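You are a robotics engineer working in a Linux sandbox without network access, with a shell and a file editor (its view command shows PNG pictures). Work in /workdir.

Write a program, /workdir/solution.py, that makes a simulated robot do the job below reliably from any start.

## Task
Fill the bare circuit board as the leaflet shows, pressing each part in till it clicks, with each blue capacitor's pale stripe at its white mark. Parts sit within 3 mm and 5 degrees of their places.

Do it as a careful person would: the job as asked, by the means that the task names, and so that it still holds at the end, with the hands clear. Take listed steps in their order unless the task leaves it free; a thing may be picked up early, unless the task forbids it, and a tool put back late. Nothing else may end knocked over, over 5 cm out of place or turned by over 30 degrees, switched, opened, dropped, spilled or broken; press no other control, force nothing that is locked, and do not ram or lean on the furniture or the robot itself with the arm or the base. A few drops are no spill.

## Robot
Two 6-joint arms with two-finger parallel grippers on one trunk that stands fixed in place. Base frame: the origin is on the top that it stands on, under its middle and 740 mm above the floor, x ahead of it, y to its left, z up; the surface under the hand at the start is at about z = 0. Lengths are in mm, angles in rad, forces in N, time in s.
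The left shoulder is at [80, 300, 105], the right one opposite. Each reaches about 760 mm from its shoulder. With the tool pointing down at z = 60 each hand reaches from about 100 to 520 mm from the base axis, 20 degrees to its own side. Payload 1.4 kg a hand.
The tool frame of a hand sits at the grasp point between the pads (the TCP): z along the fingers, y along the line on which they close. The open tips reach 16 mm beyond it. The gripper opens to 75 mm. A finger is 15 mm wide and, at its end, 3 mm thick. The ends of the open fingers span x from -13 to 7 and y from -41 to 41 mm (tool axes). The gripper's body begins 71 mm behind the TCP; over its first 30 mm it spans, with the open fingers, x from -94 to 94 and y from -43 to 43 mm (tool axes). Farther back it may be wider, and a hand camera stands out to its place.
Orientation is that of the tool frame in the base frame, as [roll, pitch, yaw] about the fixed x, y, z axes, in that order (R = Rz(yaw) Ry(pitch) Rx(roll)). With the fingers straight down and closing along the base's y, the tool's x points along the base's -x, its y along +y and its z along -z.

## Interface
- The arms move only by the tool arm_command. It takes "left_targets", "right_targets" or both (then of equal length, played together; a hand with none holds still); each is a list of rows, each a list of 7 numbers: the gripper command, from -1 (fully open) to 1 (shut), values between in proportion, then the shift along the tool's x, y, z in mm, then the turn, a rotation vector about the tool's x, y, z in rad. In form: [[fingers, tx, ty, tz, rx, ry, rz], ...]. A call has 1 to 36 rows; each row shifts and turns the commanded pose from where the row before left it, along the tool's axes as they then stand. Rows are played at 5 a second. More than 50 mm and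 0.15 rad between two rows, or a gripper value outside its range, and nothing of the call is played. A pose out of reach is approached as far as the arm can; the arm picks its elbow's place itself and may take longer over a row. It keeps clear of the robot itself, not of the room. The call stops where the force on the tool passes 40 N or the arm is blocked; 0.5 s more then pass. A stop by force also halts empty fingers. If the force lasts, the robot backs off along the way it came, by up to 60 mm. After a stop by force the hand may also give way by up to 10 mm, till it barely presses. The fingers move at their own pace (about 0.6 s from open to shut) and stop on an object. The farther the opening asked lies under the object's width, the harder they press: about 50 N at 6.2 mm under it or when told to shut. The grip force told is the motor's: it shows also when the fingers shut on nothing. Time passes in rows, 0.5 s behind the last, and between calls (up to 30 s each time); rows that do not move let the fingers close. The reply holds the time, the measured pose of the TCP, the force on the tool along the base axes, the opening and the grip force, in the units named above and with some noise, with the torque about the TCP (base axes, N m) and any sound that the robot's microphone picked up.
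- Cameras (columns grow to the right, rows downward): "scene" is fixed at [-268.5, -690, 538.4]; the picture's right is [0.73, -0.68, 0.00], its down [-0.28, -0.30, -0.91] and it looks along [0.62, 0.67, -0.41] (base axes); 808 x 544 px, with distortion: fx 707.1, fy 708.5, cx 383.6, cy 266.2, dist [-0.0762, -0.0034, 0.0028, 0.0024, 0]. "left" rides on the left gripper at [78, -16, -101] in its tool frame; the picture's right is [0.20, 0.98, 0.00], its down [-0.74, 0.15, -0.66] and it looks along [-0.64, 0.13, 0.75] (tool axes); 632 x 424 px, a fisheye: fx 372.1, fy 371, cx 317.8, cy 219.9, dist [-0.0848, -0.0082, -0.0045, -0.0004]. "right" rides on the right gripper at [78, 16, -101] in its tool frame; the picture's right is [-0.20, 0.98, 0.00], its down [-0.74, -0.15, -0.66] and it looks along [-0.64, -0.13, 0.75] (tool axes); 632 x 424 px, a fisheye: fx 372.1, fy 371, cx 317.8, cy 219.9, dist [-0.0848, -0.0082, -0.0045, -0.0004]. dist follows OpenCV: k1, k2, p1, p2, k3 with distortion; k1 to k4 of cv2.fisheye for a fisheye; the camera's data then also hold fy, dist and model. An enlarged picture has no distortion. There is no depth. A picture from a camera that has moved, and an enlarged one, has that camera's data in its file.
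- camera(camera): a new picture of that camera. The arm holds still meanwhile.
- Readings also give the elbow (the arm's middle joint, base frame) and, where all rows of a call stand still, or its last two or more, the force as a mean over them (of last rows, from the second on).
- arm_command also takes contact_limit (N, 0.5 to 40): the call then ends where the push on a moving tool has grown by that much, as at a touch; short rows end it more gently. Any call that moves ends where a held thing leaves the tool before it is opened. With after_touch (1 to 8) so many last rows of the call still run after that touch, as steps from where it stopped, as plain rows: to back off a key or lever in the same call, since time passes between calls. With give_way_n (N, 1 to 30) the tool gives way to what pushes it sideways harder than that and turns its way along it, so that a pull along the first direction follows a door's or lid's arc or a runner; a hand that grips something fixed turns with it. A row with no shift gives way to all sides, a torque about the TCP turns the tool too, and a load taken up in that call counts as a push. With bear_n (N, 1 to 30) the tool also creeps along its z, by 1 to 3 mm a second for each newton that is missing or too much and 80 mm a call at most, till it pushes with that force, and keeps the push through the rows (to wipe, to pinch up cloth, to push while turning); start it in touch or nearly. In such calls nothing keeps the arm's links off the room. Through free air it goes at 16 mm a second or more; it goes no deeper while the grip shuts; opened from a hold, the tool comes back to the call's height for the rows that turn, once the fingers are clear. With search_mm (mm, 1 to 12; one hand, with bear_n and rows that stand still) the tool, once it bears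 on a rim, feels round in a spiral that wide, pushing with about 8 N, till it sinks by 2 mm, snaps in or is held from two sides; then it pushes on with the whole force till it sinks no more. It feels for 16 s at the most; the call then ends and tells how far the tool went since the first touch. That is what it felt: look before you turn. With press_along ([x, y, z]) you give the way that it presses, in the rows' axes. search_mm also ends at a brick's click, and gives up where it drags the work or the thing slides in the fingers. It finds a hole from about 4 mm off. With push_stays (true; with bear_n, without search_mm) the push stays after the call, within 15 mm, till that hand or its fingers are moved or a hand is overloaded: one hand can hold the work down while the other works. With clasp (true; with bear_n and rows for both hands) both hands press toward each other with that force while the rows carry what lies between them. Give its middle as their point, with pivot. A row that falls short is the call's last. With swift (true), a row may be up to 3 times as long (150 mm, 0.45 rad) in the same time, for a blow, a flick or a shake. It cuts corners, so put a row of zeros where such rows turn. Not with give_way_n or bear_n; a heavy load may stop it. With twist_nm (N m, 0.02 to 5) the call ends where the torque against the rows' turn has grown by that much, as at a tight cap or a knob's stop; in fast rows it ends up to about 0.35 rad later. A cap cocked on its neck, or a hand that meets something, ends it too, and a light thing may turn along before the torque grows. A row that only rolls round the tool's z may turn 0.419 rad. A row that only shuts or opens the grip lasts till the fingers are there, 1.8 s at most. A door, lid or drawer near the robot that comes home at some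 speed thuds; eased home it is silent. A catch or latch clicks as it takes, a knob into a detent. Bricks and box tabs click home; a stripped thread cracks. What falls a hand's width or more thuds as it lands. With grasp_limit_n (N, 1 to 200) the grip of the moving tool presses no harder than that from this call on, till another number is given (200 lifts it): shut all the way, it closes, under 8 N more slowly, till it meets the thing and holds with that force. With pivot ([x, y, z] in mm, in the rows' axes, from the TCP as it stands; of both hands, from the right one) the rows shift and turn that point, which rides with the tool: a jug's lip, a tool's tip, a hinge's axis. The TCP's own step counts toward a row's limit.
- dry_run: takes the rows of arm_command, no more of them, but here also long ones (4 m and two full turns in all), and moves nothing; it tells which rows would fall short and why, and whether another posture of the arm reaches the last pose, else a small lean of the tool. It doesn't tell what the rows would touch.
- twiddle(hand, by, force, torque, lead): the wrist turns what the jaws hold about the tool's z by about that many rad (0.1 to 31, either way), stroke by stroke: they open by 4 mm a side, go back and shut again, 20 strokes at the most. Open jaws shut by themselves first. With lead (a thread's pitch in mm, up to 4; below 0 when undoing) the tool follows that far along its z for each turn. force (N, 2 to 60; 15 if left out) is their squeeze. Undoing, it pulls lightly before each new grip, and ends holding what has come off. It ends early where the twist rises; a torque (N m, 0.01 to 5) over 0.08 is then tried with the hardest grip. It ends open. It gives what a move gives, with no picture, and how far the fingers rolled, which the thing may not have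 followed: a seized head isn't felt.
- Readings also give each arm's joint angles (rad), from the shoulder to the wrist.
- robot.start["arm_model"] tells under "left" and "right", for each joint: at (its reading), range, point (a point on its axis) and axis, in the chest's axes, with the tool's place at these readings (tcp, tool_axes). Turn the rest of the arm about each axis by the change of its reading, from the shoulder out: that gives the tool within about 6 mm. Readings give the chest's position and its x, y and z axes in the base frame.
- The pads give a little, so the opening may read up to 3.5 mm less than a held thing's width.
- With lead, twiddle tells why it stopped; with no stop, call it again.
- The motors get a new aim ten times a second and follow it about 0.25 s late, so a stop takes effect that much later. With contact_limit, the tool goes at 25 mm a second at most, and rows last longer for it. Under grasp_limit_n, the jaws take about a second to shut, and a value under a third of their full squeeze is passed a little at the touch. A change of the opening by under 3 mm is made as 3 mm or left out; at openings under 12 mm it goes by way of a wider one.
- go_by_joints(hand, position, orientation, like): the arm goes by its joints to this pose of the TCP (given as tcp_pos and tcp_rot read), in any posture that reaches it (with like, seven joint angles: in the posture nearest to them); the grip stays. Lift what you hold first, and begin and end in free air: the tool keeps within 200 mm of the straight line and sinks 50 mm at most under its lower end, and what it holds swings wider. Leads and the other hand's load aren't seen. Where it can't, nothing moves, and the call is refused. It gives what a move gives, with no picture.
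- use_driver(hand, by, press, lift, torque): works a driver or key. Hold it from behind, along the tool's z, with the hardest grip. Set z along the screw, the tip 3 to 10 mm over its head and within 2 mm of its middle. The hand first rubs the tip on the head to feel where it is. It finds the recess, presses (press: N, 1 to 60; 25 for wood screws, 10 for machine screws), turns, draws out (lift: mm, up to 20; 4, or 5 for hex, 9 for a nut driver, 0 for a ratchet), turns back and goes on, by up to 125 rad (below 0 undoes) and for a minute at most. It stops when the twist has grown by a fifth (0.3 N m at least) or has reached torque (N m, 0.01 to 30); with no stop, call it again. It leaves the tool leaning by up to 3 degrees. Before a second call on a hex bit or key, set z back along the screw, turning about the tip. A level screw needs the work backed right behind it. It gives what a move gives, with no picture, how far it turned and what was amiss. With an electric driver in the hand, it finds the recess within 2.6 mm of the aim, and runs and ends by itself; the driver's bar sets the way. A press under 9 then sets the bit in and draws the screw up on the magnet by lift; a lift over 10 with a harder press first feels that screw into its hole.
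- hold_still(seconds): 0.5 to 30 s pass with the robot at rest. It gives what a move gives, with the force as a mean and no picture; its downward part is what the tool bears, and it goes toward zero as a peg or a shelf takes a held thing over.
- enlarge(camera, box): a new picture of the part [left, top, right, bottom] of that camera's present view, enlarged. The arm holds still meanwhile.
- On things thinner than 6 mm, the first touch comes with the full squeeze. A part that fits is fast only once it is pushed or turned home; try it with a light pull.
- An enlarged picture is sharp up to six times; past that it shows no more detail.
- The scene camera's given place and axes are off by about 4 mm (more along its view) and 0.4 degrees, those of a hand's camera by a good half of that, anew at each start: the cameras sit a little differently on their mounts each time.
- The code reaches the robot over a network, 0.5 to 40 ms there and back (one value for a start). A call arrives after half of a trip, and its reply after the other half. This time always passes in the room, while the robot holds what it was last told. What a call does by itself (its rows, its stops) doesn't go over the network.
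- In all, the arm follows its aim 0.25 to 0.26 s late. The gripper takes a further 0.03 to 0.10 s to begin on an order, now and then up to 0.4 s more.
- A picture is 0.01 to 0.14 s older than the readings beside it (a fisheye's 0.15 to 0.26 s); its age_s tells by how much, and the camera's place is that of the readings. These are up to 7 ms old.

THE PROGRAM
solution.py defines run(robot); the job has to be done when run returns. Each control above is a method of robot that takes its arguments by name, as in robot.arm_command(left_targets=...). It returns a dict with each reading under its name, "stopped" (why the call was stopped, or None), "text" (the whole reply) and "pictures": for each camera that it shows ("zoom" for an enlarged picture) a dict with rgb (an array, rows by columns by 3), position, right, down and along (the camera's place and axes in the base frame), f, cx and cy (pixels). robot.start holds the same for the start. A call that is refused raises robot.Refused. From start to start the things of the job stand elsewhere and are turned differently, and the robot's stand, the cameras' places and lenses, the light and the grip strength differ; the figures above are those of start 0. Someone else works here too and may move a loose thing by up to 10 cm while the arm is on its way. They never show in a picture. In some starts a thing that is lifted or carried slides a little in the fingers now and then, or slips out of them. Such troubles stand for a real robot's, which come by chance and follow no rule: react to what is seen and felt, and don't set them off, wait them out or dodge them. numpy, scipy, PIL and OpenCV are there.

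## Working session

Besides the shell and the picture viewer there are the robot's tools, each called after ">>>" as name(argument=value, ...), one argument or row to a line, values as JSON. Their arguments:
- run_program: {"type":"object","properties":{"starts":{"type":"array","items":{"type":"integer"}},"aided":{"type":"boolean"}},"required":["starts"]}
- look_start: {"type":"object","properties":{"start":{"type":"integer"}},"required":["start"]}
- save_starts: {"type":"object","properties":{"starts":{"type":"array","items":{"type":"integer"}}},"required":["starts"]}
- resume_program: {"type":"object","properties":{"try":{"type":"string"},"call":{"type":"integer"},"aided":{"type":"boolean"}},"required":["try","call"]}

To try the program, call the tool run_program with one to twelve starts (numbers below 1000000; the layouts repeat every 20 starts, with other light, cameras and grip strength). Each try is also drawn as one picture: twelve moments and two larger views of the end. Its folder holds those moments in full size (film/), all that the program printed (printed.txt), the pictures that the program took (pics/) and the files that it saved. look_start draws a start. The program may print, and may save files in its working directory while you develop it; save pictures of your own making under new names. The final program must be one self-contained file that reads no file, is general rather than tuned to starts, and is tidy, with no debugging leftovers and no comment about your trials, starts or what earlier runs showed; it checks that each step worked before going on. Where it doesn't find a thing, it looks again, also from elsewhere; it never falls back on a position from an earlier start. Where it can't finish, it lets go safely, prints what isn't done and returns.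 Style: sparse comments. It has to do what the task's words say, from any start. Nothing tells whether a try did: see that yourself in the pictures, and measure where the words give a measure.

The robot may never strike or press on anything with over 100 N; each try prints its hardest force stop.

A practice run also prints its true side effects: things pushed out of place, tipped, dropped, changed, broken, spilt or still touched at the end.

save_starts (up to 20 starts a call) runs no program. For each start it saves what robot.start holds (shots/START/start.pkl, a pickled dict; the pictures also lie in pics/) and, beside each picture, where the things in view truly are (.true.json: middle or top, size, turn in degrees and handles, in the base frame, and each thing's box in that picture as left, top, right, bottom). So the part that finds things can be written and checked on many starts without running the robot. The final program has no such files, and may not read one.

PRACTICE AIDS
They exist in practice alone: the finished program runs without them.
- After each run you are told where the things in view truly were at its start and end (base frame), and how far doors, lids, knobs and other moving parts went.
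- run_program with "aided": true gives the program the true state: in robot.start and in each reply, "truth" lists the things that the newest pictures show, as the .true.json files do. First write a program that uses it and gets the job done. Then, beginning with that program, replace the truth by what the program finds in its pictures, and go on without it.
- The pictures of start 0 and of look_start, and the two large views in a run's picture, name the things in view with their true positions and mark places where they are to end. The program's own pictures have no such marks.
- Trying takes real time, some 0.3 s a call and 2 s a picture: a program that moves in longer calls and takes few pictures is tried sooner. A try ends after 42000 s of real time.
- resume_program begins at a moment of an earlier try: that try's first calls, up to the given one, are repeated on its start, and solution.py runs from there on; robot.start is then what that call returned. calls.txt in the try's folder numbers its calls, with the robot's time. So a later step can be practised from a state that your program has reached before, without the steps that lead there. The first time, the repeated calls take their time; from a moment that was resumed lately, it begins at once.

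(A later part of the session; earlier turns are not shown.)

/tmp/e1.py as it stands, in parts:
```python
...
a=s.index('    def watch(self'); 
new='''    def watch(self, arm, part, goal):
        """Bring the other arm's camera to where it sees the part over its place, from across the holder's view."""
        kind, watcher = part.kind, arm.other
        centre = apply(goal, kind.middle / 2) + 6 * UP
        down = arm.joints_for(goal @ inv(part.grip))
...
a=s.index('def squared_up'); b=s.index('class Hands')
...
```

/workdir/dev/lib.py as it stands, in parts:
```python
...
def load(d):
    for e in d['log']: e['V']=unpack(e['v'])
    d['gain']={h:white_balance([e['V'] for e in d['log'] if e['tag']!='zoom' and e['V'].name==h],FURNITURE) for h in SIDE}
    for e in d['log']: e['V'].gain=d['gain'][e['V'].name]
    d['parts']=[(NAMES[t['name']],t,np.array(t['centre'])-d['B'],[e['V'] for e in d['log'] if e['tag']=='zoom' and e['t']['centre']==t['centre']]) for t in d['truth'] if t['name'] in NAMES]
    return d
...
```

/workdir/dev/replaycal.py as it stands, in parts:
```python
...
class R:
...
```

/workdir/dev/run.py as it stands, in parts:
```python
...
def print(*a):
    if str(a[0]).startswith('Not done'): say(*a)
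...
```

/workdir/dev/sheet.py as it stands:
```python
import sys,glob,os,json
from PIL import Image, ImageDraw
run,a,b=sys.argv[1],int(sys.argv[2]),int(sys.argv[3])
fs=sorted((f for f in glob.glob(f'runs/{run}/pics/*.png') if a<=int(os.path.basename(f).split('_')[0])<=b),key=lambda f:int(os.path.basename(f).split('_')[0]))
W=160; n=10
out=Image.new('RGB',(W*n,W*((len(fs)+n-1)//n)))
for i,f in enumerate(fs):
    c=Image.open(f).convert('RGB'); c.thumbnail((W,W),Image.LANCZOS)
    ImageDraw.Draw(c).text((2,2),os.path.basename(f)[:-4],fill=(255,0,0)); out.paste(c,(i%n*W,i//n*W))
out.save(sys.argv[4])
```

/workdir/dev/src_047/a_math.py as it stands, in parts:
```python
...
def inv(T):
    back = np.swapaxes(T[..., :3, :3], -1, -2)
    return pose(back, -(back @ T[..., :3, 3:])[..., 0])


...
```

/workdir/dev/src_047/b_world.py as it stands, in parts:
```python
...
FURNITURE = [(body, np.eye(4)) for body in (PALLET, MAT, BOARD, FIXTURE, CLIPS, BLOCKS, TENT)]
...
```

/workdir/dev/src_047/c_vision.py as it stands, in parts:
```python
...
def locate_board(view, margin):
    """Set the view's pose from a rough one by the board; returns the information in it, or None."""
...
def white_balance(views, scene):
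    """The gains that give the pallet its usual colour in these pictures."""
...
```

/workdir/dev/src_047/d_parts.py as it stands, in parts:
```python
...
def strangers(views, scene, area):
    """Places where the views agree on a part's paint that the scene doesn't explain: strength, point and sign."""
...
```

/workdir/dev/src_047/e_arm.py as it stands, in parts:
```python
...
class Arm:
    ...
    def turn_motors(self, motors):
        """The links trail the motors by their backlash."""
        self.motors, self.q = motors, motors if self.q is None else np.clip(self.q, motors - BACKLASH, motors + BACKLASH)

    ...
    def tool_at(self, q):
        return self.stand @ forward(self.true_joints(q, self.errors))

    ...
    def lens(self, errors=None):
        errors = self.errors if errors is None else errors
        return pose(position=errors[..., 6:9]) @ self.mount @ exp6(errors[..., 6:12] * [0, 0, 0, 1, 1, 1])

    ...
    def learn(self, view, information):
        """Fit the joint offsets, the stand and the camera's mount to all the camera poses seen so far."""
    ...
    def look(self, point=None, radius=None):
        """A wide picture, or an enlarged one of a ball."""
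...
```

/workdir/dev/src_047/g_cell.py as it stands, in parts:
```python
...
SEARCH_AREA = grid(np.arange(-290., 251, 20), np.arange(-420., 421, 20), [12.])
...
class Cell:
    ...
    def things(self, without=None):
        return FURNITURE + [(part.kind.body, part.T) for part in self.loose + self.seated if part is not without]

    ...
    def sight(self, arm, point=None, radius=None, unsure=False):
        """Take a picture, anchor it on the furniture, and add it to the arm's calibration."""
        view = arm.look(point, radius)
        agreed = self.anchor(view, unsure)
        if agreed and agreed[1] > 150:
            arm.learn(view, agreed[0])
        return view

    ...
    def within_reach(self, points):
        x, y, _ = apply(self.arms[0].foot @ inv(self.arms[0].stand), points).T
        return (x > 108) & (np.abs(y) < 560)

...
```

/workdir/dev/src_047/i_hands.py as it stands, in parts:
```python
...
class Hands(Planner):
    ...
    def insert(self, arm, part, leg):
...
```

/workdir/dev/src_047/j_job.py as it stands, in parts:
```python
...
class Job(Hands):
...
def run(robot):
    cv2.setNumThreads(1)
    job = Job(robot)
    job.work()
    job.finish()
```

View /workdir/dev/s1.png

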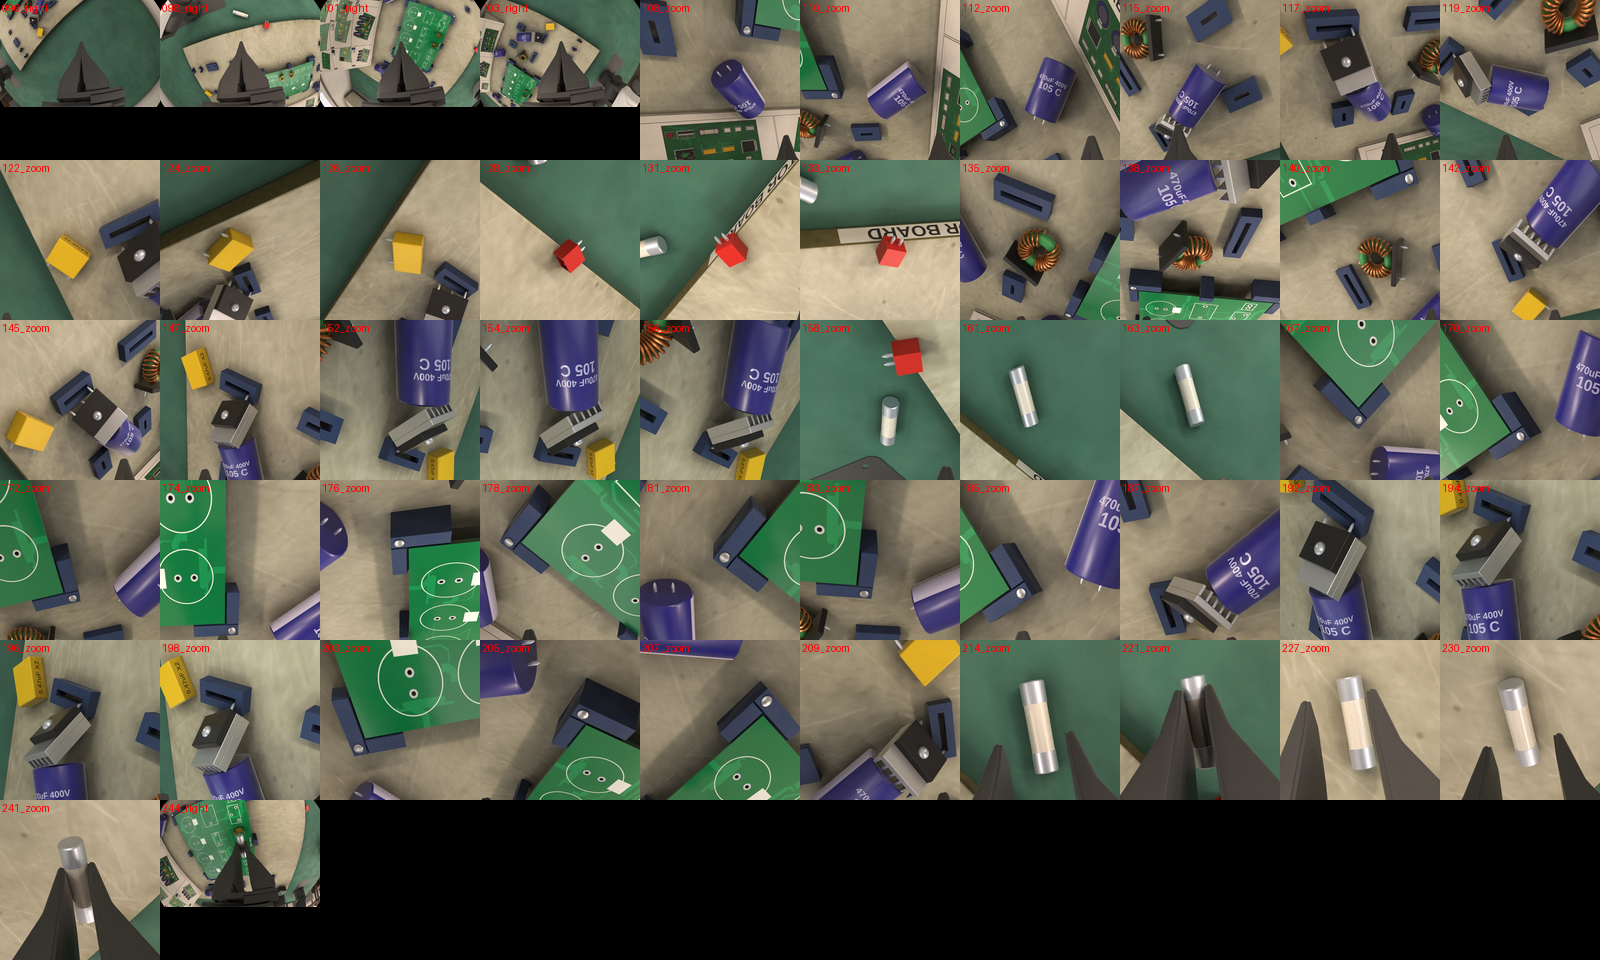

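View /workdir/dev/s2.png

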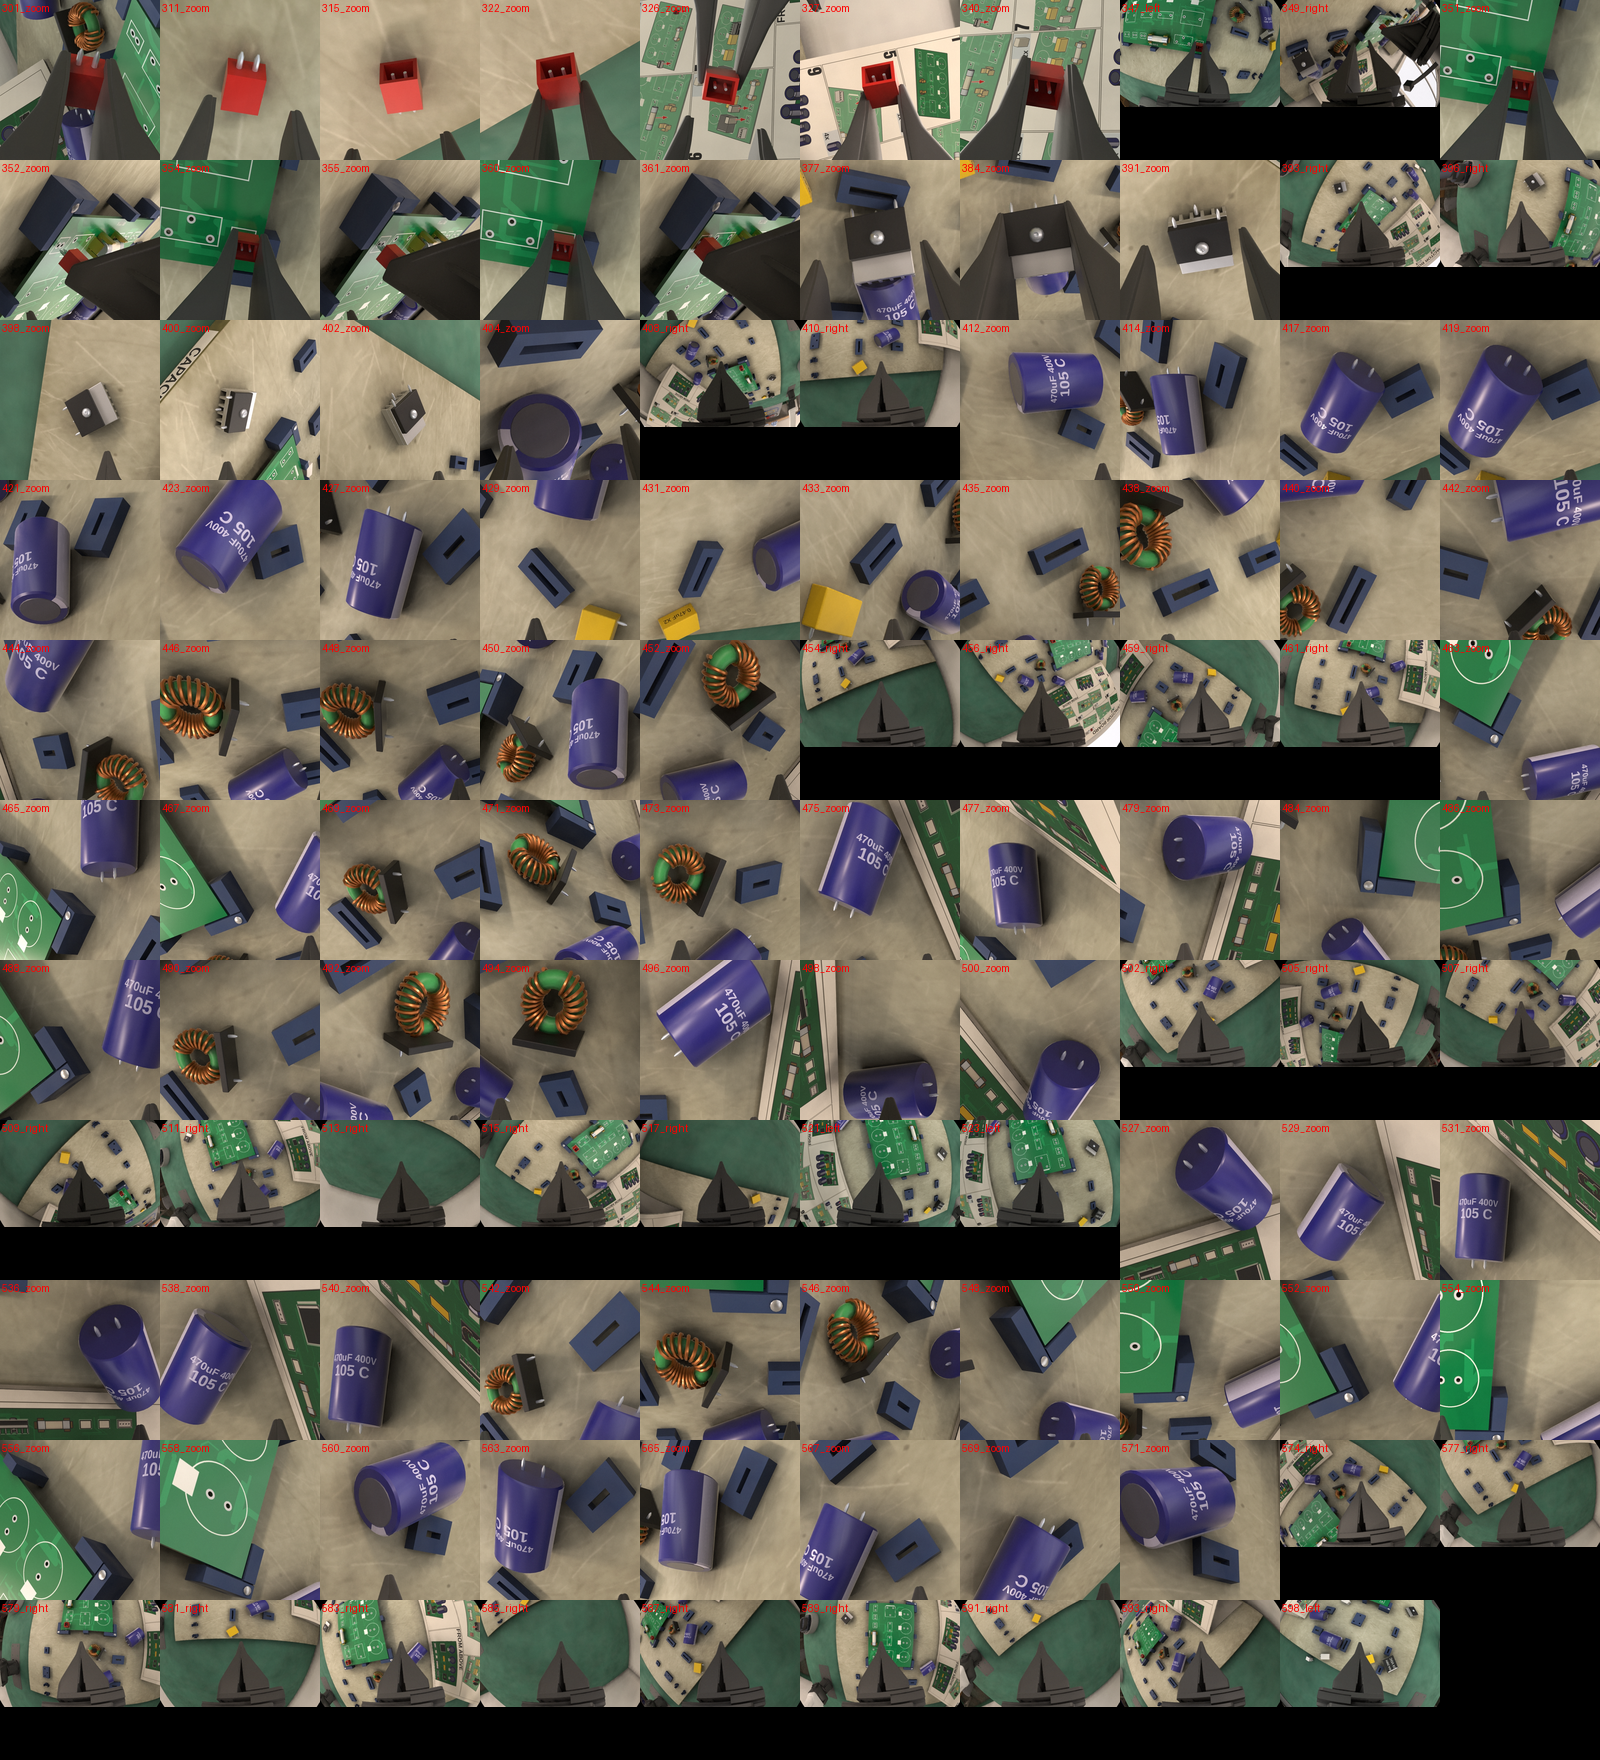

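```bash
cd /workdir; sed -n 687,976p solution.py
```

```text
# ---------------------------------------------------------------- parts in pictures

# Each paint's colours under white balance: runs from a dark to a light shade, with their spread and share.
SHADES = {
    'pallet': [((70, 67, 56), (220, 213, 185), 2.8, 1), ((15, 13, 6), (90, 82, 50), 5, .05)],
    'mat': [((18, 28, 24), (95, 142, 121), 4.5, 1)],
    'navy': [((12, 15, 21), (80, 95, 128), 4.5, 1), ((4, 4, 4), (30, 32, 34), 4, .1)],
    'board': [((15, 60, 32), (115, 175, 135), 10, 1), ((90, 140, 105), (255, 255, 255), 7, .1)],
    'brass': [((40, 32, 5), (220, 190, 90), 14, 1)],
    'white': [((115, 111, 104), (255, 250, 245), 4, 1)],
    'metal': [((50, 51, 52), (245, 245, 250), 4, 1), ((60, 59, 53), (160, 157, 144), 3, .4)],
    'red': [((55, 14, 12), (200, 52, 47), 10, 1), ((150, 40, 36), (230, 110, 105), 10, .3)],
    'yellow': [((100, 80, 12), (255, 215, 60), 12, 1)],
    'black': [((5, 5, 5), (60, 61, 62), 3.5, 1), ((60, 61, 62), (130, 132, 132), 3, .2)],
    'coil': [((25, 14, 5), (210, 125, 65), 11, 1), ((10, 28, 12), (75, 155, 85), 10, .4)],
    'blue': [((18, 16, 40), (68, 64, 140), 7, 1), ((50, 48, 100), (140, 138, 175), 8, .25)],
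    'stripe': [((85, 83, 97), (225, 222, 242), 6, 1)],
    'grey': [((20, 20, 21), (170, 172, 178), 4, 1)]}
PART_PAINTS = PAINTS[PAINTS.index('white'):-1]
CUBE = pose(Rotation.create_group('O').as_matrix())


def likelihood(colours, paint):
    total = 0
    for dark, light, spread, share in SHADES[paint]:
        run, offset = np.subtract(light, dark, dtype=np.float32), colours - np.float32(dark)
        miss = offset - np.clip(offset @ run / (run @ run), 0, 1)[..., None] * run
        total = total + np.float32(share / spread ** 2 / norm(run)) / (1 + np.einsum('...i,...i', miss, miss) / (6 * spread ** 2)) ** 4
    return total


def paint_odds(view, scene, step):
    """On a coarser grid: how much more each pixel looks like each part's paint than like what should be there."""
    pixels = pixel_grid(view, step)
    shape = len(np.unique(pixels[:, 0])), -1
    depth, behind, _ = cast(scene + view.robot, view.eye, view.rays(pixels))
    behind = np.where(view.holds(pixels, 0), behind, 0).reshape(shape)
    raw = sample(view.blurred(.45 * step), pixels.reshape(*shape, 2))
    colours = np.minimum(np.where(raw.min(-1, keepdims=True) > 235, raw * view.gain.mean(), raw * view.gain), 255).astype(np.float32)
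    likes = {paint: likelihood(colours, paint) for paint in SHADES}
    usual = 3e-7 + .03 * sum(likes.values())
    for paint, like in likes.items():
        usual = usual + like * cv2.dilate(np.uint8(behind == PAINTS.index(paint)), np.ones((3, 3), np.uint8))
    odds = {paint: (likes[paint] - usual) / (likes[paint] + usual) for paint in PART_PAINTS}
    known = ndimage.minimum_filter(~np.isin(behind, [0, PAINTS.index('robot')]), 3)
    return odds, depth.reshape(shape), known


class Clues:
    """A view boiled down for scoring many poses of a part quickly."""

    def __init__(self, view, scene, point):
        self.view, scale = view, view.scale(point)
        self.step = max(scale / 2.2, 1.)
        odds, depth, known = paint_odds(view, scene, self.step)
        self.depth = ndimage.minimum_filter(depth, 2)
        tone = np.log(sample(view.blurred(.55 * self.step), pixel_grid(view, self.step).reshape(*depth.shape, 2)) + 40)
        du, dv = np.gradient(tone, axis=(0, 1))
        tensor = np.stack([(dv * dv).sum(-1), -2 * (du * dv).sum(-1), (du * du).sum(-1)], -1)
        tensor /= tensor[..., :1] + tensor[..., 2:] + .05 ** 2
        odds['print'] = 5 * (blur(tensor[..., 0] + tensor[..., 2], 1.5) - .45)
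        colours = np.stack([np.where(known, odds[p], np.minimum(odds[p], .2)) if p in odds else 0 * depth for p in PAINTS], -1)
        self.levels = [(blur(colours, sigma).reshape(-1, len(PAINTS)), blur(tensor, sigma).reshape(-1, 3) * gain)
                       for sigma, gain in ((2.4, 2.), (.9, 1.2))]

    def cells(self, local):
        pixels = (self.view.project_local(local) + .5) / self.step
        u, v = (np.clip(pixels[..., k], 0, self.depth.shape[k] - 1).astype(np.int32) for k in (0, 1))
        cells = u * self.depth.shape[1] + v
        inside = (np.abs(pixels[..., 0] - u) < 1) & (np.abs(pixels[..., 1] - v) < 1)
        return cells, inside & (norm(local) < self.depth.ravel()[cells] + 3), pixels

    def colour(self, kind, poses, level=1, thin=1):
        """The area of the part's picture that has the right paint less that which has not, and the whole area."""
        points, normals, area, paints = kind.body.skin
        seen = (inv(self.view.T) @ poses).astype(np.float32)
        local = apply(seen, np.float32(points[::thin]))
        facing = -np.einsum('nmi,nmi->nm', unit(local), np.float32(normals[::thin]) @ np.swapaxes(seen[:, :3, :3], 1, 2))
        cells, shown, _ = self.cells(local)
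        weight = np.maximum(facing, 0) * shown * (area * thin) * (paints[::thin] != 'other')
        return (weight * self.levels[level][0][cells, [PAINTS.index(p) for p in paints[::thin]]]).sum(1), weight.sum(1)

    def score(self, kind, poses, level):
        thin = 1 + len(kind.body.edges) // 350
        edges = np.float32(kind.body.edges[::thin])
        seen = (inv(self.view.T) @ poses).astype(np.float32)
        eye = inv(seen)[:, :3, 3]
        a, b = (eye @ edges[:, k:k + 3].T - (edges[:, k:k + 3] * edges[:, :3]).sum(1) for k in (6, 9))
        which, edge = np.nonzero((a * b < 0) | (edges[:, 13] > 0) & (a > 0) & (b > 0))
        local = np.einsum('nij,nj->ni', seen[which, :3, :3], edges[edge, :3]) + seen[which, :3, 3]
        cells, shown, pixels = self.cells(local)
        along = np.einsum('nij,nj->ni', seen[which, :3, :3], edges[edge, 3:6])
        run = (self.view.project_local(local + along) + .5) / self.step - pixels
        (u, v), tensor = unit(run).T, self.levels[level][1][cells]
        response = np.minimum(tensor[:, 0] * u * u + tensor[:, 1] * u * v + tensor[:, 2] * v * v, 1) - .35
        lines = np.bincount(which, response * shown * edges[edge, 12] * norm(run) / 2.2 * thin, len(poses))
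        return self.colour(kind, poses, level, 2)[0] + 2.5 * lines

    def slide(self, kind, T, reach):
        """The pose, shifted across the view to where it suits this picture best."""
        ray = unit(apply(T, kind.middle) - self.view.eye)
        right = unit(np.cross(self.view.T[:3, Y], ray))
        steps = grid(*[np.linspace(-reach, reach, 9)] * 2)
        poses = pose(position=steps @ [right, np.cross(ray, right)]) @ T
        return poses[np.argmax(self.score(kind, poses, 1) - 20 * (norm(steps) / reach) ** 2)]


def evolve(kind, clues, poses, stages):
    """Let each pose try random small changes and keep the better; fewer poses go on from stage to stage."""
    centred, back = poses @ pose(position=kind.middle), pose(position=-kind.middle)
    for keep, level, rounds, tries, reach, swing in stages:
        def score(candidates):
            return sum(clue.score(kind, candidates @ back, level) for clue in clues)

        scores = score(centred)
        order = np.argsort(-scores)[:keep]
        centred, scores, rows = centred[order], scores[order], np.arange(len(order))
        for _ in range(rounds):
            sizes = RANDOM.choice([.15, .5, 1.], (len(rows), tries, 2))
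            changed = centred[:, None] @ exp6(RANDOM.normal(0, 1, (len(rows), tries, 6)) * np.repeat(sizes * (reach, swing), 3, -1))
            new = score(changed.reshape(-1, 4, 4)).reshape(-1, tries)
            best = new.argmax(1)
            better = new[rows, best] > scores
            centred[better], scores[better] = changed[rows, best][better], new[rows, best][better]
    return centred[np.argsort(-scores)] @ back


def polish(kind, T, views, scene, each, prior):
    """Lay the part's edges on those of the views, each view with its own small error.

    Returns the pose, the pose as each view has it, and the lengths of edge that agree and that should show.
    """
    centre, count = apply(T, kind.middle), len(views)
    belief, sureness = prior or (T, np.diag(np.repeat([10, .5], 3) ** -2.))
    trusts = []
    for view in views:
        lever = np.eye(6)
        lever[:3, 3:] = np.cross(centre - view.eye, np.eye(3))
        trusts.append(np.linalg.inv(lever @ np.linalg.inv(view.sureness) @ lever.T + np.diag(np.repeat([.05, .001], 3) ** 2)))
    for turn_, reach in enumerate((2, 1.5, 1.2, 1, .7, .5)):
        if turn_ % 2 == 0:
            edges = [moved_edges(shown_edges(view, kind.body, own, scene), inv(own)) for view, own in zip(views, each)]
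        H, pull = np.zeros((count + 1, 6, count + 1, 6)), np.zeros((count + 1, 6))
        H[-1, :, -1], pull[-1] = sureness, sureness @ twist_at(centre, belief @ inv(T))
        agreed = 0
        for k, view in enumerate(views):
            own, drawn, support = edge_pull(view, moved_edges(edges[k], each[k]), centre, reach)
            tie = trusts[k] @ twist_at(centre, T @ inv(each[k]))
            H[k, :, k], H[k, :, -1], H[-1, :, k], pull[k] = own + trusts[k], -trusts[k], -trusts[k], drawn + tie
            H[-1, :, -1] += trusts[k]
            pull[-1] -= tie
            agreed += support * edges[k][3].sum()
        steps = np.linalg.solve(H.reshape(pull.size, -1), pull.ravel()).reshape(-1, 6)
        *each, T = about(centre, steps) @ np.array(each + [T])
    return T, each, agreed, sum(e[3].sum() for e in edges)


def unlikely(kind, T, scene):
    """By how much a part lying at this pose would reach into other things, or float above them."""
    points = apply(T, kind.points)
    solid = [item for item in scene if item[0] is not CLIPS] + [(UNDER_BOARD, np.eye(4))]
    depth = -min(clearance(solid, points[:len(points) - len(kind.pins)], 0, 1), clearance(GROUND, points, 0, 1))
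    return max(depth - 1.5, clearance(scene, points, 0, 8) - 1.5, 0)


def resting(kind, T, scene):
    """The pose moved up out of the ground, or down onto what is under it, by a little."""
    poses = shift(z=np.arange(0, 3.1, .25)) @ T
    sunk = clearance(GROUND, apply(poses, kind.points), 0, 1) < -.2
    return poses[sunk.argmin()] if sunk[0] else shift(z=-np.clip(clearance(scene, apply(T, kind.points), 0, 3) - .2, 0, 3)) @ T


class Fit:
    """A part's pose in some views, with its merit against other fits and its quality from 0 to 1."""

    def __init__(self, kind, T, clues, scene, lying=True, reach=3., prior=None):
        self.kind = kind
        self.T, self.each, agreed, length = polish(kind, T, [clue.view for clue in clues], scene,
                                                   [clue.slide(kind, T, reach) if reach else T for clue in clues], prior)
        right, area = np.sum([clue.colour(kind, own[None]) for clue, own in zip(clues, self.each)], 0)[:, 0]
        self.amiss = unlikely(kind, self.T, scene) if lying else 0
        self.merit = agreed - .35 * length + (.25 if lying else .2) * right - 15 * self.amiss
        self.edges, self.colour = agreed / (length + 10), right / (area + 20)
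        self.lead = np.inf
        self.quality = self.edges + .5 * self.colour - .05 * self.amiss


def look_alikes(kind):
    """Turns of the part that leave its bulk about as it was."""
    if kind is FUSE:
        return []
    if kind is CAPACITOR:
        turns = [turn(Z, a) @ over for a in np.arange(12) * np.pi / 6 for over in (np.eye(4), FLIP)][1:]
    else:
        turns = [T for T in CUBE if np.abs(np.abs(T[:3, :3]) @ kind.size - kind.size).max() < 5.5 and np.trace(T) < 3.9]
    return [pose(position=kind.middle) @ T @ pose(position=-kind.middle) for T in turns]


def symmetries(kind):
    """Turns of the part after which it fits its place as well as before."""
    if kind is FUSE:
        return (turn(Z, [[0], [np.pi]]) @ about(kind.middle, np.arange(24)[:, None] * [0, 0, 0, 0, np.pi / 12, 0])).reshape(-1, 4, 4)
    return turn(Z, [0.] if kind in (RELAY, RECTIFIER, CAPACITOR) else [0, np.pi])


def same_pose(kind, A, B, within=3., swing=.3):
    if norm(apply(A, kind.middle) - apply(B, kind.middle)) > within:
        return False
    if kind is FUSE:
        return abs(A[:3, Y] @ B[:3, Y]) > np.cos(swing)
    return angle_between(A @ symmetries(kind), B).min() < swing


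def follow_up(kind, T, clues, scene, spread):
    """The best fit near where a part should be, or turned over or round if that suits the pictures far better."""
    centre, eye = apply(T, kind.middle), clues[0].view.eye
    fits = [Fit(kind, T, clues, scene, False, reach, (T, spread)) for reach in (0, 3)]
    for _ in range(4):
        starts = []
        for start in evolve(kind, clues, np.repeat(T[None], 20, 0), [(20, 0, 7, 8, 4, .12), (8, 1, 6, 10, 1, .06)]):
            if len(clues) == 1:
                ray = apply(start, kind.middle) - eye
                start = pose(position=unit(ray) * norm(centre - eye) - ray) @ start
            if len(starts) < 3 and not any(same_pose(kind, start, other, .5, .06) for other in starts):
                starts.append(start)
        fits += [Fit(kind, start, clues, scene, False, reach, (T, spread / 9)) for start, reach in zip(starts[:1] + starts, (2, 0, 0, 0))]
        best = max(fits, key=lambda fit: fit.merit - 4 * norm(twist_at(centre, fit.T @ inv(T)) @ np.linalg.cholesky(spread)))
        if best.edges > .66:
            break
    turned = [best.T @ other for other in look_alikes(kind) if not same_pose(kind, other, np.eye(4))]
    scores = sum(clue.score(kind, own @ inv(best.T) @ np.array(turned), 1) for clue, own in zip(clues, best.each)) if turned else []
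    rivals = [Fit(kind, turned[i], clues, scene, False, 2, (turned[i], spread / 9)) for i in np.argsort(scores)[::-1][:2]]
    head_start = 45 if kind is CAPACITOR else 25
    return max([best, *[fit for fit in rivals if fit.edges > best.edges - .1]], key=lambda fit: fit.merit + head_start * (fit is best))


def recognise(kind, clues, scene, point):
    """The best fit of a kind near a point; its lead is over the best different pose."""
    turns = (turn(Z, np.arange(5) * np.pi / 10)[:, None] @ CUBE).reshape(-1, 4, 4)
    size = kind.size.max()
    within = kind.middle + RANDOM.uniform(-.15, .15, (4, len(turns), 3)) * np.arange(4)[:, None, None] * kind.size
    start = evolve(kind, clues, (pose(position=point) @ turns @ pose(position=-within)).reshape(-1, 4, 4), [(16, 0, 5, 8, size / 5, .1)])[0]
    seeds = pose(position=apply(start, kind.middle)) @ turns @ pose(position=-kind.middle)
    poses = evolve(kind, clues, np.concatenate([start[None], seeds]),
                   [(60, 0, 4, 5, size / 14, .2), (20, 0, 6, 8, 1.5, .15), (8, 1, 8, 12, .7, .08)])
    fits = []
    for T in poses:
        if len(fits) < 3 and not any(same_pose(kind, T, fit.T, 1.5, .15) for fit in fits):
            fits.append(Fit(kind, T, clues, scene))
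    first = max(fits, key=lambda fit: fit.merit)
    for other in look_alikes(kind):
        if not any(same_pose(kind, first.T @ other, fit.T, 1, .1) for fit in fits):
            fits.append(Fit(kind, first.T @ other, clues, scene))
    best = max(fits, key=lambda fit: fit.merit)
    best.lead = min([best.merit - fit.merit for fit in fits if not same_pose(kind, fit.T, best.T, 4, .6)], default=np.inf)
    return best


# The paints that give a thing away, the kinds that it may then be, and its rough radius.
SIGNS = [(('blue', 'stripe'), [CAPACITOR], 16), (('yellow',), [FILM], 9), (('red',), [RED], 6), (('coil',), [CHOKE], 11),
         (('black',), [RELAY, CHOKE, RECTIFIER], 12), (('metal',), [RECTIFIER, FUSE, RELAY], 8),
         (('white', 'metal'), [WHITE, RESISTOR, FUSE, RECTIFIER], 6)]


def strangers(views, scene, area):
    """Places where the views agree on a part's paint that the scene doesn't explain: strength, point and sign."""
    xs, ys = (np.arange(area[:, k].min() - 10, area[:, k].max() + 11, 3) for k in (X, Y))
    ground = grid(xs, ys, [200.])
    ground[:, Z] = np.maximum(PALLET_TOP * (PALLET.solids[0].distance(ground * (1, 1, 0) + 5 * UP) < 3),
                              BOARD_TOP * (np.abs(ground[:, :2]) < (66, 96)).all(1))
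    total, count = np.zeros((2, len(SIGNS), len(ground)))
    for view in views:
        odds, depth, known = paint_odds(view, scene, 2)
        for k, (paints, _, radius) in enumerate(SIGNS):
            local = apply(inv(view.T), ground + radius * UP)
            pixels, distance = view.project_local(local), norm(local)
            near = np.flatnonzero(view.holds(pixels, 2) & (distance < 480))
            cells = (pixels[near, ::-1] - .5)[None] / 2
            shown = (sample(np.float32(known), cells)[0] > .9) & (sample(depth, cells)[0] > distance[near] - radius)
            weight = shown * np.minimum(300 / distance[near], 1) ** 2
            total[k, near] += weight * sample(np.float32(np.maximum(np.max([odds[p] for p in paints], 0), 0)), cells)[0]
            count[k, near] += weight
    found = []
    for sign, sums, counts in zip(SIGNS, total, count):
        heat = blur((sums / (counts + .3)).reshape(len(xs), len(ys)), sign[2] / 3 * .6)
        peaks = np.flatnonzero((heat == ndimage.maximum_filter(heat, sign[2] * 2 // 3 + 1)) & (heat > .1))
        found += [(heat.flat[k], ground[k] + sign[2] * UP, sign) for k in peaks]
    return sorted(found, key=lambda item: -item[0])
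```

```bash
cd /workdir && cat > dev/replaysurvey.py <<'E'
import sys,json,pickle,glob,os
sys.path.insert(0,'/workdir'); sys.path.insert(0,'/workdir/dev')
from replaycal import *
def num(f): return int(os.path.basename(f).split('_')[0])
def survey(run):
    st=run.split('start')[1]
    r=R(pickle.load(open(f'shots/{st}/start.pkl','rb')))
    job=Job(r); allf=sorted(glob.glob(f'runs/{run}/pics/*.png'),key=num)
    first=min(num(f) for f in allf if 'zoom' in f); views=[]
    for arm in job.arms:
        arm.width=arm.opening=0; arm.turn_motors(arm.home)
    for arm in job.arms:
        fs=[f for f in allf if arm.name in os.path.basename(f) and 0<num(f)<first]; own=[]
        while len(arm.sightings)<8:
            r.f=fs.pop(0); v=arm.look(); own.append(v)
            info=locate_board(v,40 if len(arm.sightings)>1 else 200)
            if info is not None: arm.learn(v,info)
        guesses, arm.sightings = [arm.tool_at(view.q) @ arm.lens() for view in own], []
        for view, guess in zip(own, guesses):
            view.T = guess; info = locate_board(view, 10)
            if info is not None: arm.learn(view, info)
        if not arm.other.sightings: arm.other.base = arm.stand @ inv(arm.foot) @ arm.other.foot
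        for f in fs:
            r.f=f; own.append(job.sight(arm))
        arm.gain[:]=white_balance(own,FURNITURE); arm.turn_motors(arm.home); views+=own
    return job,views,r,allf
if __name__=='__main__':
    job,views,r,allf=survey(sys.argv[1])
    print([a.gain.round(2).tolist() for a in job.arms])
    for s,p,sign in strangers(views,job.things(),SEARCH_AREA):
        if s>.22 and job.within_reach(p): print('%.2f'%s,p,sign[0])
E
python dev/replaysurvey.py 051_start313
```

```text
[[1.05, 1.06, 1.09], [0.95, 1.01, 1.06]]
0.86 [ 57. 116.  21.] ('white', 'metal')
0.81 [ 126. -100.   31.] ('blue', 'stripe')
0.80 [  -9. -280.   24.] ('yellow',)
0.80 [  48. -208.   31.] ('blue', 'stripe')
0.80 [-75. 242.  24.] ('yellow',)
0.80 [-228. -100.    6.] ('white', 'metal')
0.79 [ 24. 239.  31.] ('blue', 'stripe')
0.79 [111. 191.  31.] ('blue', 'stripe')
0.76 [-147.  230.   27.] ('black',)
0.74 [ 78. 317.   6.] ('white', 'metal')
0.73 [-189.  -49.   21.] ('red',)
0.72 [ 30. 284.  21.] ('white', 'metal')
0.63 [-162.  242.   21.] ('white', 'metal')
0.62 [-159.  239.   23.] ('metal',)
0.61 [ 78. 314.   8.] ('metal',)
0.55 [ 81. -94.  21.] ('white', 'metal')
0.55 [  18. -214.   21.] ('white', 'metal')
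0.54 [   9. -232.   27.] ('black',)
0.52 [81. 83. 21.] ('white', 'metal')
0.52 [ 75. -67.  21.] ('white', 'metal')
0.50 [  21. -241.   21.] ('white', 'metal')
0.50 [  18. -226.   23.] ('metal',)
0.50 [ 75. -10.  21.] ('white', 'metal')
0.49 [72. 62. 21.] ('white', 'metal')
0.49 [ 60. 113.  23.] ('metal',)
0.48 [-222.  -91.    8.] ('metal',)
0.48 [  24. -142.   26.] ('coil',)
0.48 [ 81. 185.  21.] ('white', 'metal')
0.47 [ 81. -91.  23.] ('metal',)
0.47 [72. 14. 21.] ('white', 'metal')
0.46 [ 60. 224.  21.] ('white', 'metal')
0.46 [72. 35. 21.] ('white', 'metal')
0.45 [ 57. 224.  23.] ('metal',)
0.44 [  81. -211.   21.] ('white', 'metal')
0.44 [ 75. -64.  23.] ('metal',)
0.44 [81. 83. 23.] ('metal',)
0.42 [ 81. 185.  23.] ('metal',)
0.42 [ 105. -100.   21.] ('white', 'metal')
0.41 [72. 59. 23.] ('metal',)
0.41 [ 12. 227.  21.] ('white', 'metal')
0.41 [ 75. -10.  23.] ('metal',)
0.40 [114. -94.  21.] ('white', 'metal')
0.40 [-237. -112.    8.] ('metal',)
0.39 [  39. -154.   27.] ('black',)
0.39 [72. 23. 23.] ('metal',)
0.39 [ 12. 227.  23.] ('metal',)
0.39 [  51. -160.   21.] ('white', 'metal')
0.38 [135. -79.  21.] ('white', 'metal')
0.38 [  48. -160.   23.] ('metal',)
0.37 [ 78. 212.  21.] ('white', 'metal')
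0.37 [ 156. -112.   21.] ('white', 'metal')
0.37 [108. -97.  23.] ('metal',)
0.35 [  81. -211.   23.] ('metal',)
0.35 [108. 170.  21.] ('white', 'metal')
0.33 [  75. -175.   21.] ('white', 'metal')
0.33 [  99. -172.   21.] ('white', 'metal')
0.33 [  57. -229.   21.] ('white', 'metal')
0.31 [  66. -151.   21.] ('white', 'metal')
0.31 [ 150. -115.   23.] ('metal',)
0.31 [108. 167.  23.] ('metal',)
0.30 [  51. -184.   23.] ('metal',)
0.30 [  -3. -178.   21.] ('white', 'metal')
0.30 [  51. -187.   21.] ('white', 'metal')
0.29 [   0. -166.   21.] ('white', 'metal')
0.29 [  54. -232.   23.] ('metal',)
0.29 [  48. -139.   21.] ('white', 'metal')
0.29 [-111. -256.   23.] ('metal',)
0.28 [-117. -256.   21.] ('white', 'metal')
0.28 [  75. -175.   23.] ('metal',)
0.28 [  6. 158.  21.] ('white', 'metal')
0.28 [ 96. 242.  21.] ('white', 'metal')
0.28 [-114.  266.   21.] ('white', 'metal')
0.27 [  96. -172.   23.] ('metal',)
0.27 [156. -85.  21.] ('white', 'metal')
0.27 [-117. -292.   21.] ('white', 'metal')
0.27 [ 102. -238.   21.] ('white', 'metal')
0.27 [ 135. -127.   21.] ('white', 'metal')
0.27 [ 27. 275.  23.] ('metal',)
0.26 [  6. 221.  27.] ('black',)
0.26 [  3. 104.  21.] ('white', 'metal')
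0.26 [-114.  164.   21.] ('white', 'metal')
0.26 [-75. 104.  21.] ('white', 'metal')
0.26 [-120. -199.   21.] ('white', 'metal')
0.26 [ -6. 254.  21.] ('white', 'metal')
0.25 [ 102. -223.   21.] ('white', 'metal')
0.25 [ 78. 185.  27.] ('black',)
0.25 [ -18. -157.   21.] ('white', 'metal')
0.25 [ -18. -145.   21.] ('white', 'metal')
0.25 [ -75. -103.   21.] ('white', 'metal')
0.24 [-123. -226.   21.] ('white', 'metal')
0.24 [-114. -139.   21.] ('white', 'metal')
0.24 [39. 98. 21.] ('white', 'metal')
0.24 [-117.  140.   21.] ('white', 'metal')
0.24 [  -6. -139.   21.] ('white', 'metal')
0.24 [-117.  215.   21.] ('white', 'metal')
0.24 [  -3. -178.   23.] ('metal',)
0.24 [ 69. 149.  21.] ('white', 'metal')
0.24 [-78. -88.  21.] ('white', 'metal')
0.24 [-117.  248.   21.] ('white', 'metal')
0.23 [-18. 242.  21.] ('white', 'metal')
0.23 [-102.  248.   21.] ('white', 'metal')
0.23 [  12. -100.   21.] ('white', 'metal')
0.23 [-102.  143.   21.] ('white', 'metal')
0.23 [  3. 176.  21.] ('white', 'metal')
0.23 [  63. -226.   27.] ('black',)
0.23 [156. -85.  23.] ('metal',)
0.23 [ -99. -232.   21.] ('white', 'metal')
0.23 [-21. 176.  21.] ('white', 'metal')
0.22 [   0. -106.   21.] ('white', 'metal')
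0.22 [  27. -100.   21.] ('white', 'metal')
0.22 [ -99. -199.   21.] ('white', 'metal')
0.22 [ 96. 242.  23.] ('metal',)
0.22 [-102. -157.   21.] ('white', 'metal')
0.22 [-102.  197.   21.] ('white', 'metal')
0.22 [  3. 104.  23.] ('metal',)
```

>>> save_starts(
  starts=[300,301,302,303,304,305,306,307,308,309,310,311,312,314,315,316,317,318,319],
)

```text
shots/300: start.pkl, pics/000_scene.true.json, pics/000_right.true.json, pics/000_left.true.json
shots/301: start.pkl, pics/000_scene.true.json, pics/000_right.true.json, pics/000_left.true.json
shots/302: start.pkl, pics/000_scene.true.json, pics/000_right.true.json, pics/000_left.true.json
shots/303: start.pkl, pics/000_scene.true.json, pics/000_right.true.json, pics/000_left.true.json
shots/304: start.pkl, pics/000_scene.true.json, pics/000_right.true.json, pics/000_left.true.json
shots/305: start.pkl, pics/000_scene.true.json, pics/000_right.true.json, pics/000_left.true.json
shots/306: start.pkl, pics/000_scene.true.json, pics/000_right.true.json, pics/000_left.true.json
shots/307: start.pkl, pics/000_scene.true.json, pics/000_right.true.json, pics/000_left.true.json
shots/308: start.pkl, pics/000_scene.true.json, pics/000_right.true.json, pics/000_left.true.json
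shots/309: start.pkl, pics/000_scene.true.json, pics/000_right.true.json, pics/000_left.true.json
shots/310: start.pkl, pics/000_scene.true.json, pics/000_right.true.json, pics/000_left.true.json
shots/311: start.pkl, pics/000_scene.true.json, pics/000_right.true.json, pics/000_left.true.json
shots/312: start.pkl, pics/000_scene.true.json, pics/000_right.true.json, pics/000_left.true.json
shots/314: start.pkl, pics/000_scene.true.json, pics/000_right.true.json, pics/000_left.true.json
shots/315: start.pkl, pics/000_scene.true.json, pics/000_right.true.json, pics/000_left.true.json
shots/316: start.pkl, pics/000_scene.true.json, pics/000_right.true.json, pics/000_left.true.json
shots/317: start.pkl, pics/000_scene.true.json, pics/000_right.true.json, pics/000_left.true.json
shots/318: start.pkl, pics/000_scene.true.json, pics/000_right.true.json, pics/000_left.true.json
shots/319: start.pkl, pics/000_scene.true.json, pics/000_right.true.json, pics/000_left.true.json
```

```bash
cd /workdir && nproc; free -g | head -2; df -h . | tail -1; head -c 700 shots/313/pics/000_scene.true.json; echo; cat dev/sub.py; cat src/*.py | cmp - solution.py && echo src-matches
```

```text
2
               total        used        free      shared  buff/cache   available
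Mem:               3           0           3           0           0           3
/dev/vda        252G   18G   64G  22% /
{"time_s": 0.0, "things": [{"name": "cartridge fuse", "centre": [125.0, -171.0, 5.0], "size": [38.0, 10.0, 10.0], "yaw": 56.0, "tilt": 136, "foot_top_z": [-2.0, 13.0], "box": [351, 448, 370, 474]}, {"name": "white header", "centre": [428.0, 244.0, 10.0], "size": [20.0, 10.0, 18.0], "yaw": -70.0, "tilt": 90, "foot_top_z": [0.0, 20.0], "box": [290, 301, 299, 307]}, {"name": "red header", "centre": [162.0, -117.0, 20.0], "size": [12.0, 10.0, 18.0], "yaw": 70.0, "tilt": 90, "foot_top_z": [15.0, 25.0], "box": [338, 412, 356, 427]}, {"name": "film capacitor", "centre": [280.0, 172.0, 21.0], "size": [26.0, 11.0, 26.0], "yaw": -138.0, "tilt": 90, "foot_top_z": [15.0, 26.0], "box": [246, 329, 266, 34
def sub(f,*pairs):
    s=open(f).read()
    for a,b in zip(pairs[::2],pairs[1::2]):
        assert s.count(a)==1,(f,a,s.count(a)); s=s.replace(a,b)
    open(f,'w').write(s)
src-matches
```

```bash
cd /workdir && mkdir -p dev/heat && cat > dev/heats.py <<'E'
import sys
sys.path.insert(0,'/workdir/dev')
from replaysurvey import *
import inspect as I
cv2.setNumThreads(1)
src=I.getsource(S.strangers).split('    found = []')[0]+'    return xs,ys,ground,total,count\n'
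ns=dict(vars(S)); exec(src,ns); maps=ns['strangers']
for run in sys.argv[1:]:
    job,views,r,allf=survey(run); st=run.split('start')[1]
    things={}
    for f in glob.glob(f'shots/{st}/pics/*.true.json'):
        for t in json.load(open(f))['things']:
            if 'centre' in t: things[t['name'],tuple(t['centre'])]=t
    B=[np.array(k[1]) for k in things if k[0]=='bare board'][0]*(1,1,0)
    parts=[(k[0],np.array(k[1])-B) for k in things if k[0] not in('bare board','board kit pallet','leaflet')]
    m=maps(views,job.things(),SEARCH_AREA)
    pickle.dump(dict(maps=m,parts=parts,reach=job.within_reach(m[2])),open(f'dev/heat/{run}.pkl','wb'))
    print(run,len(parts),flush=True)
E
export OMP_NUM_THREADS=1 OPENBLAS_NUM_THREADS=1; ls runs | grep '^04[78]\|^05[01]' | xargs -n 5 -P 2 python dev/heats.py
```

```text
047_start303 14
047_start319 14
048_start300 14
047_start306 14
048_start304 14
047_start308 13
048_start307 14
047_start311 14
048_start312 14
047_start314 14
048_start315 14
050_start309 14
048_start318 13
051_start310 14
050_start301 14
051_start313 14
050_start302 13
051_start316 14
050_start305 14
051_start317 14
```

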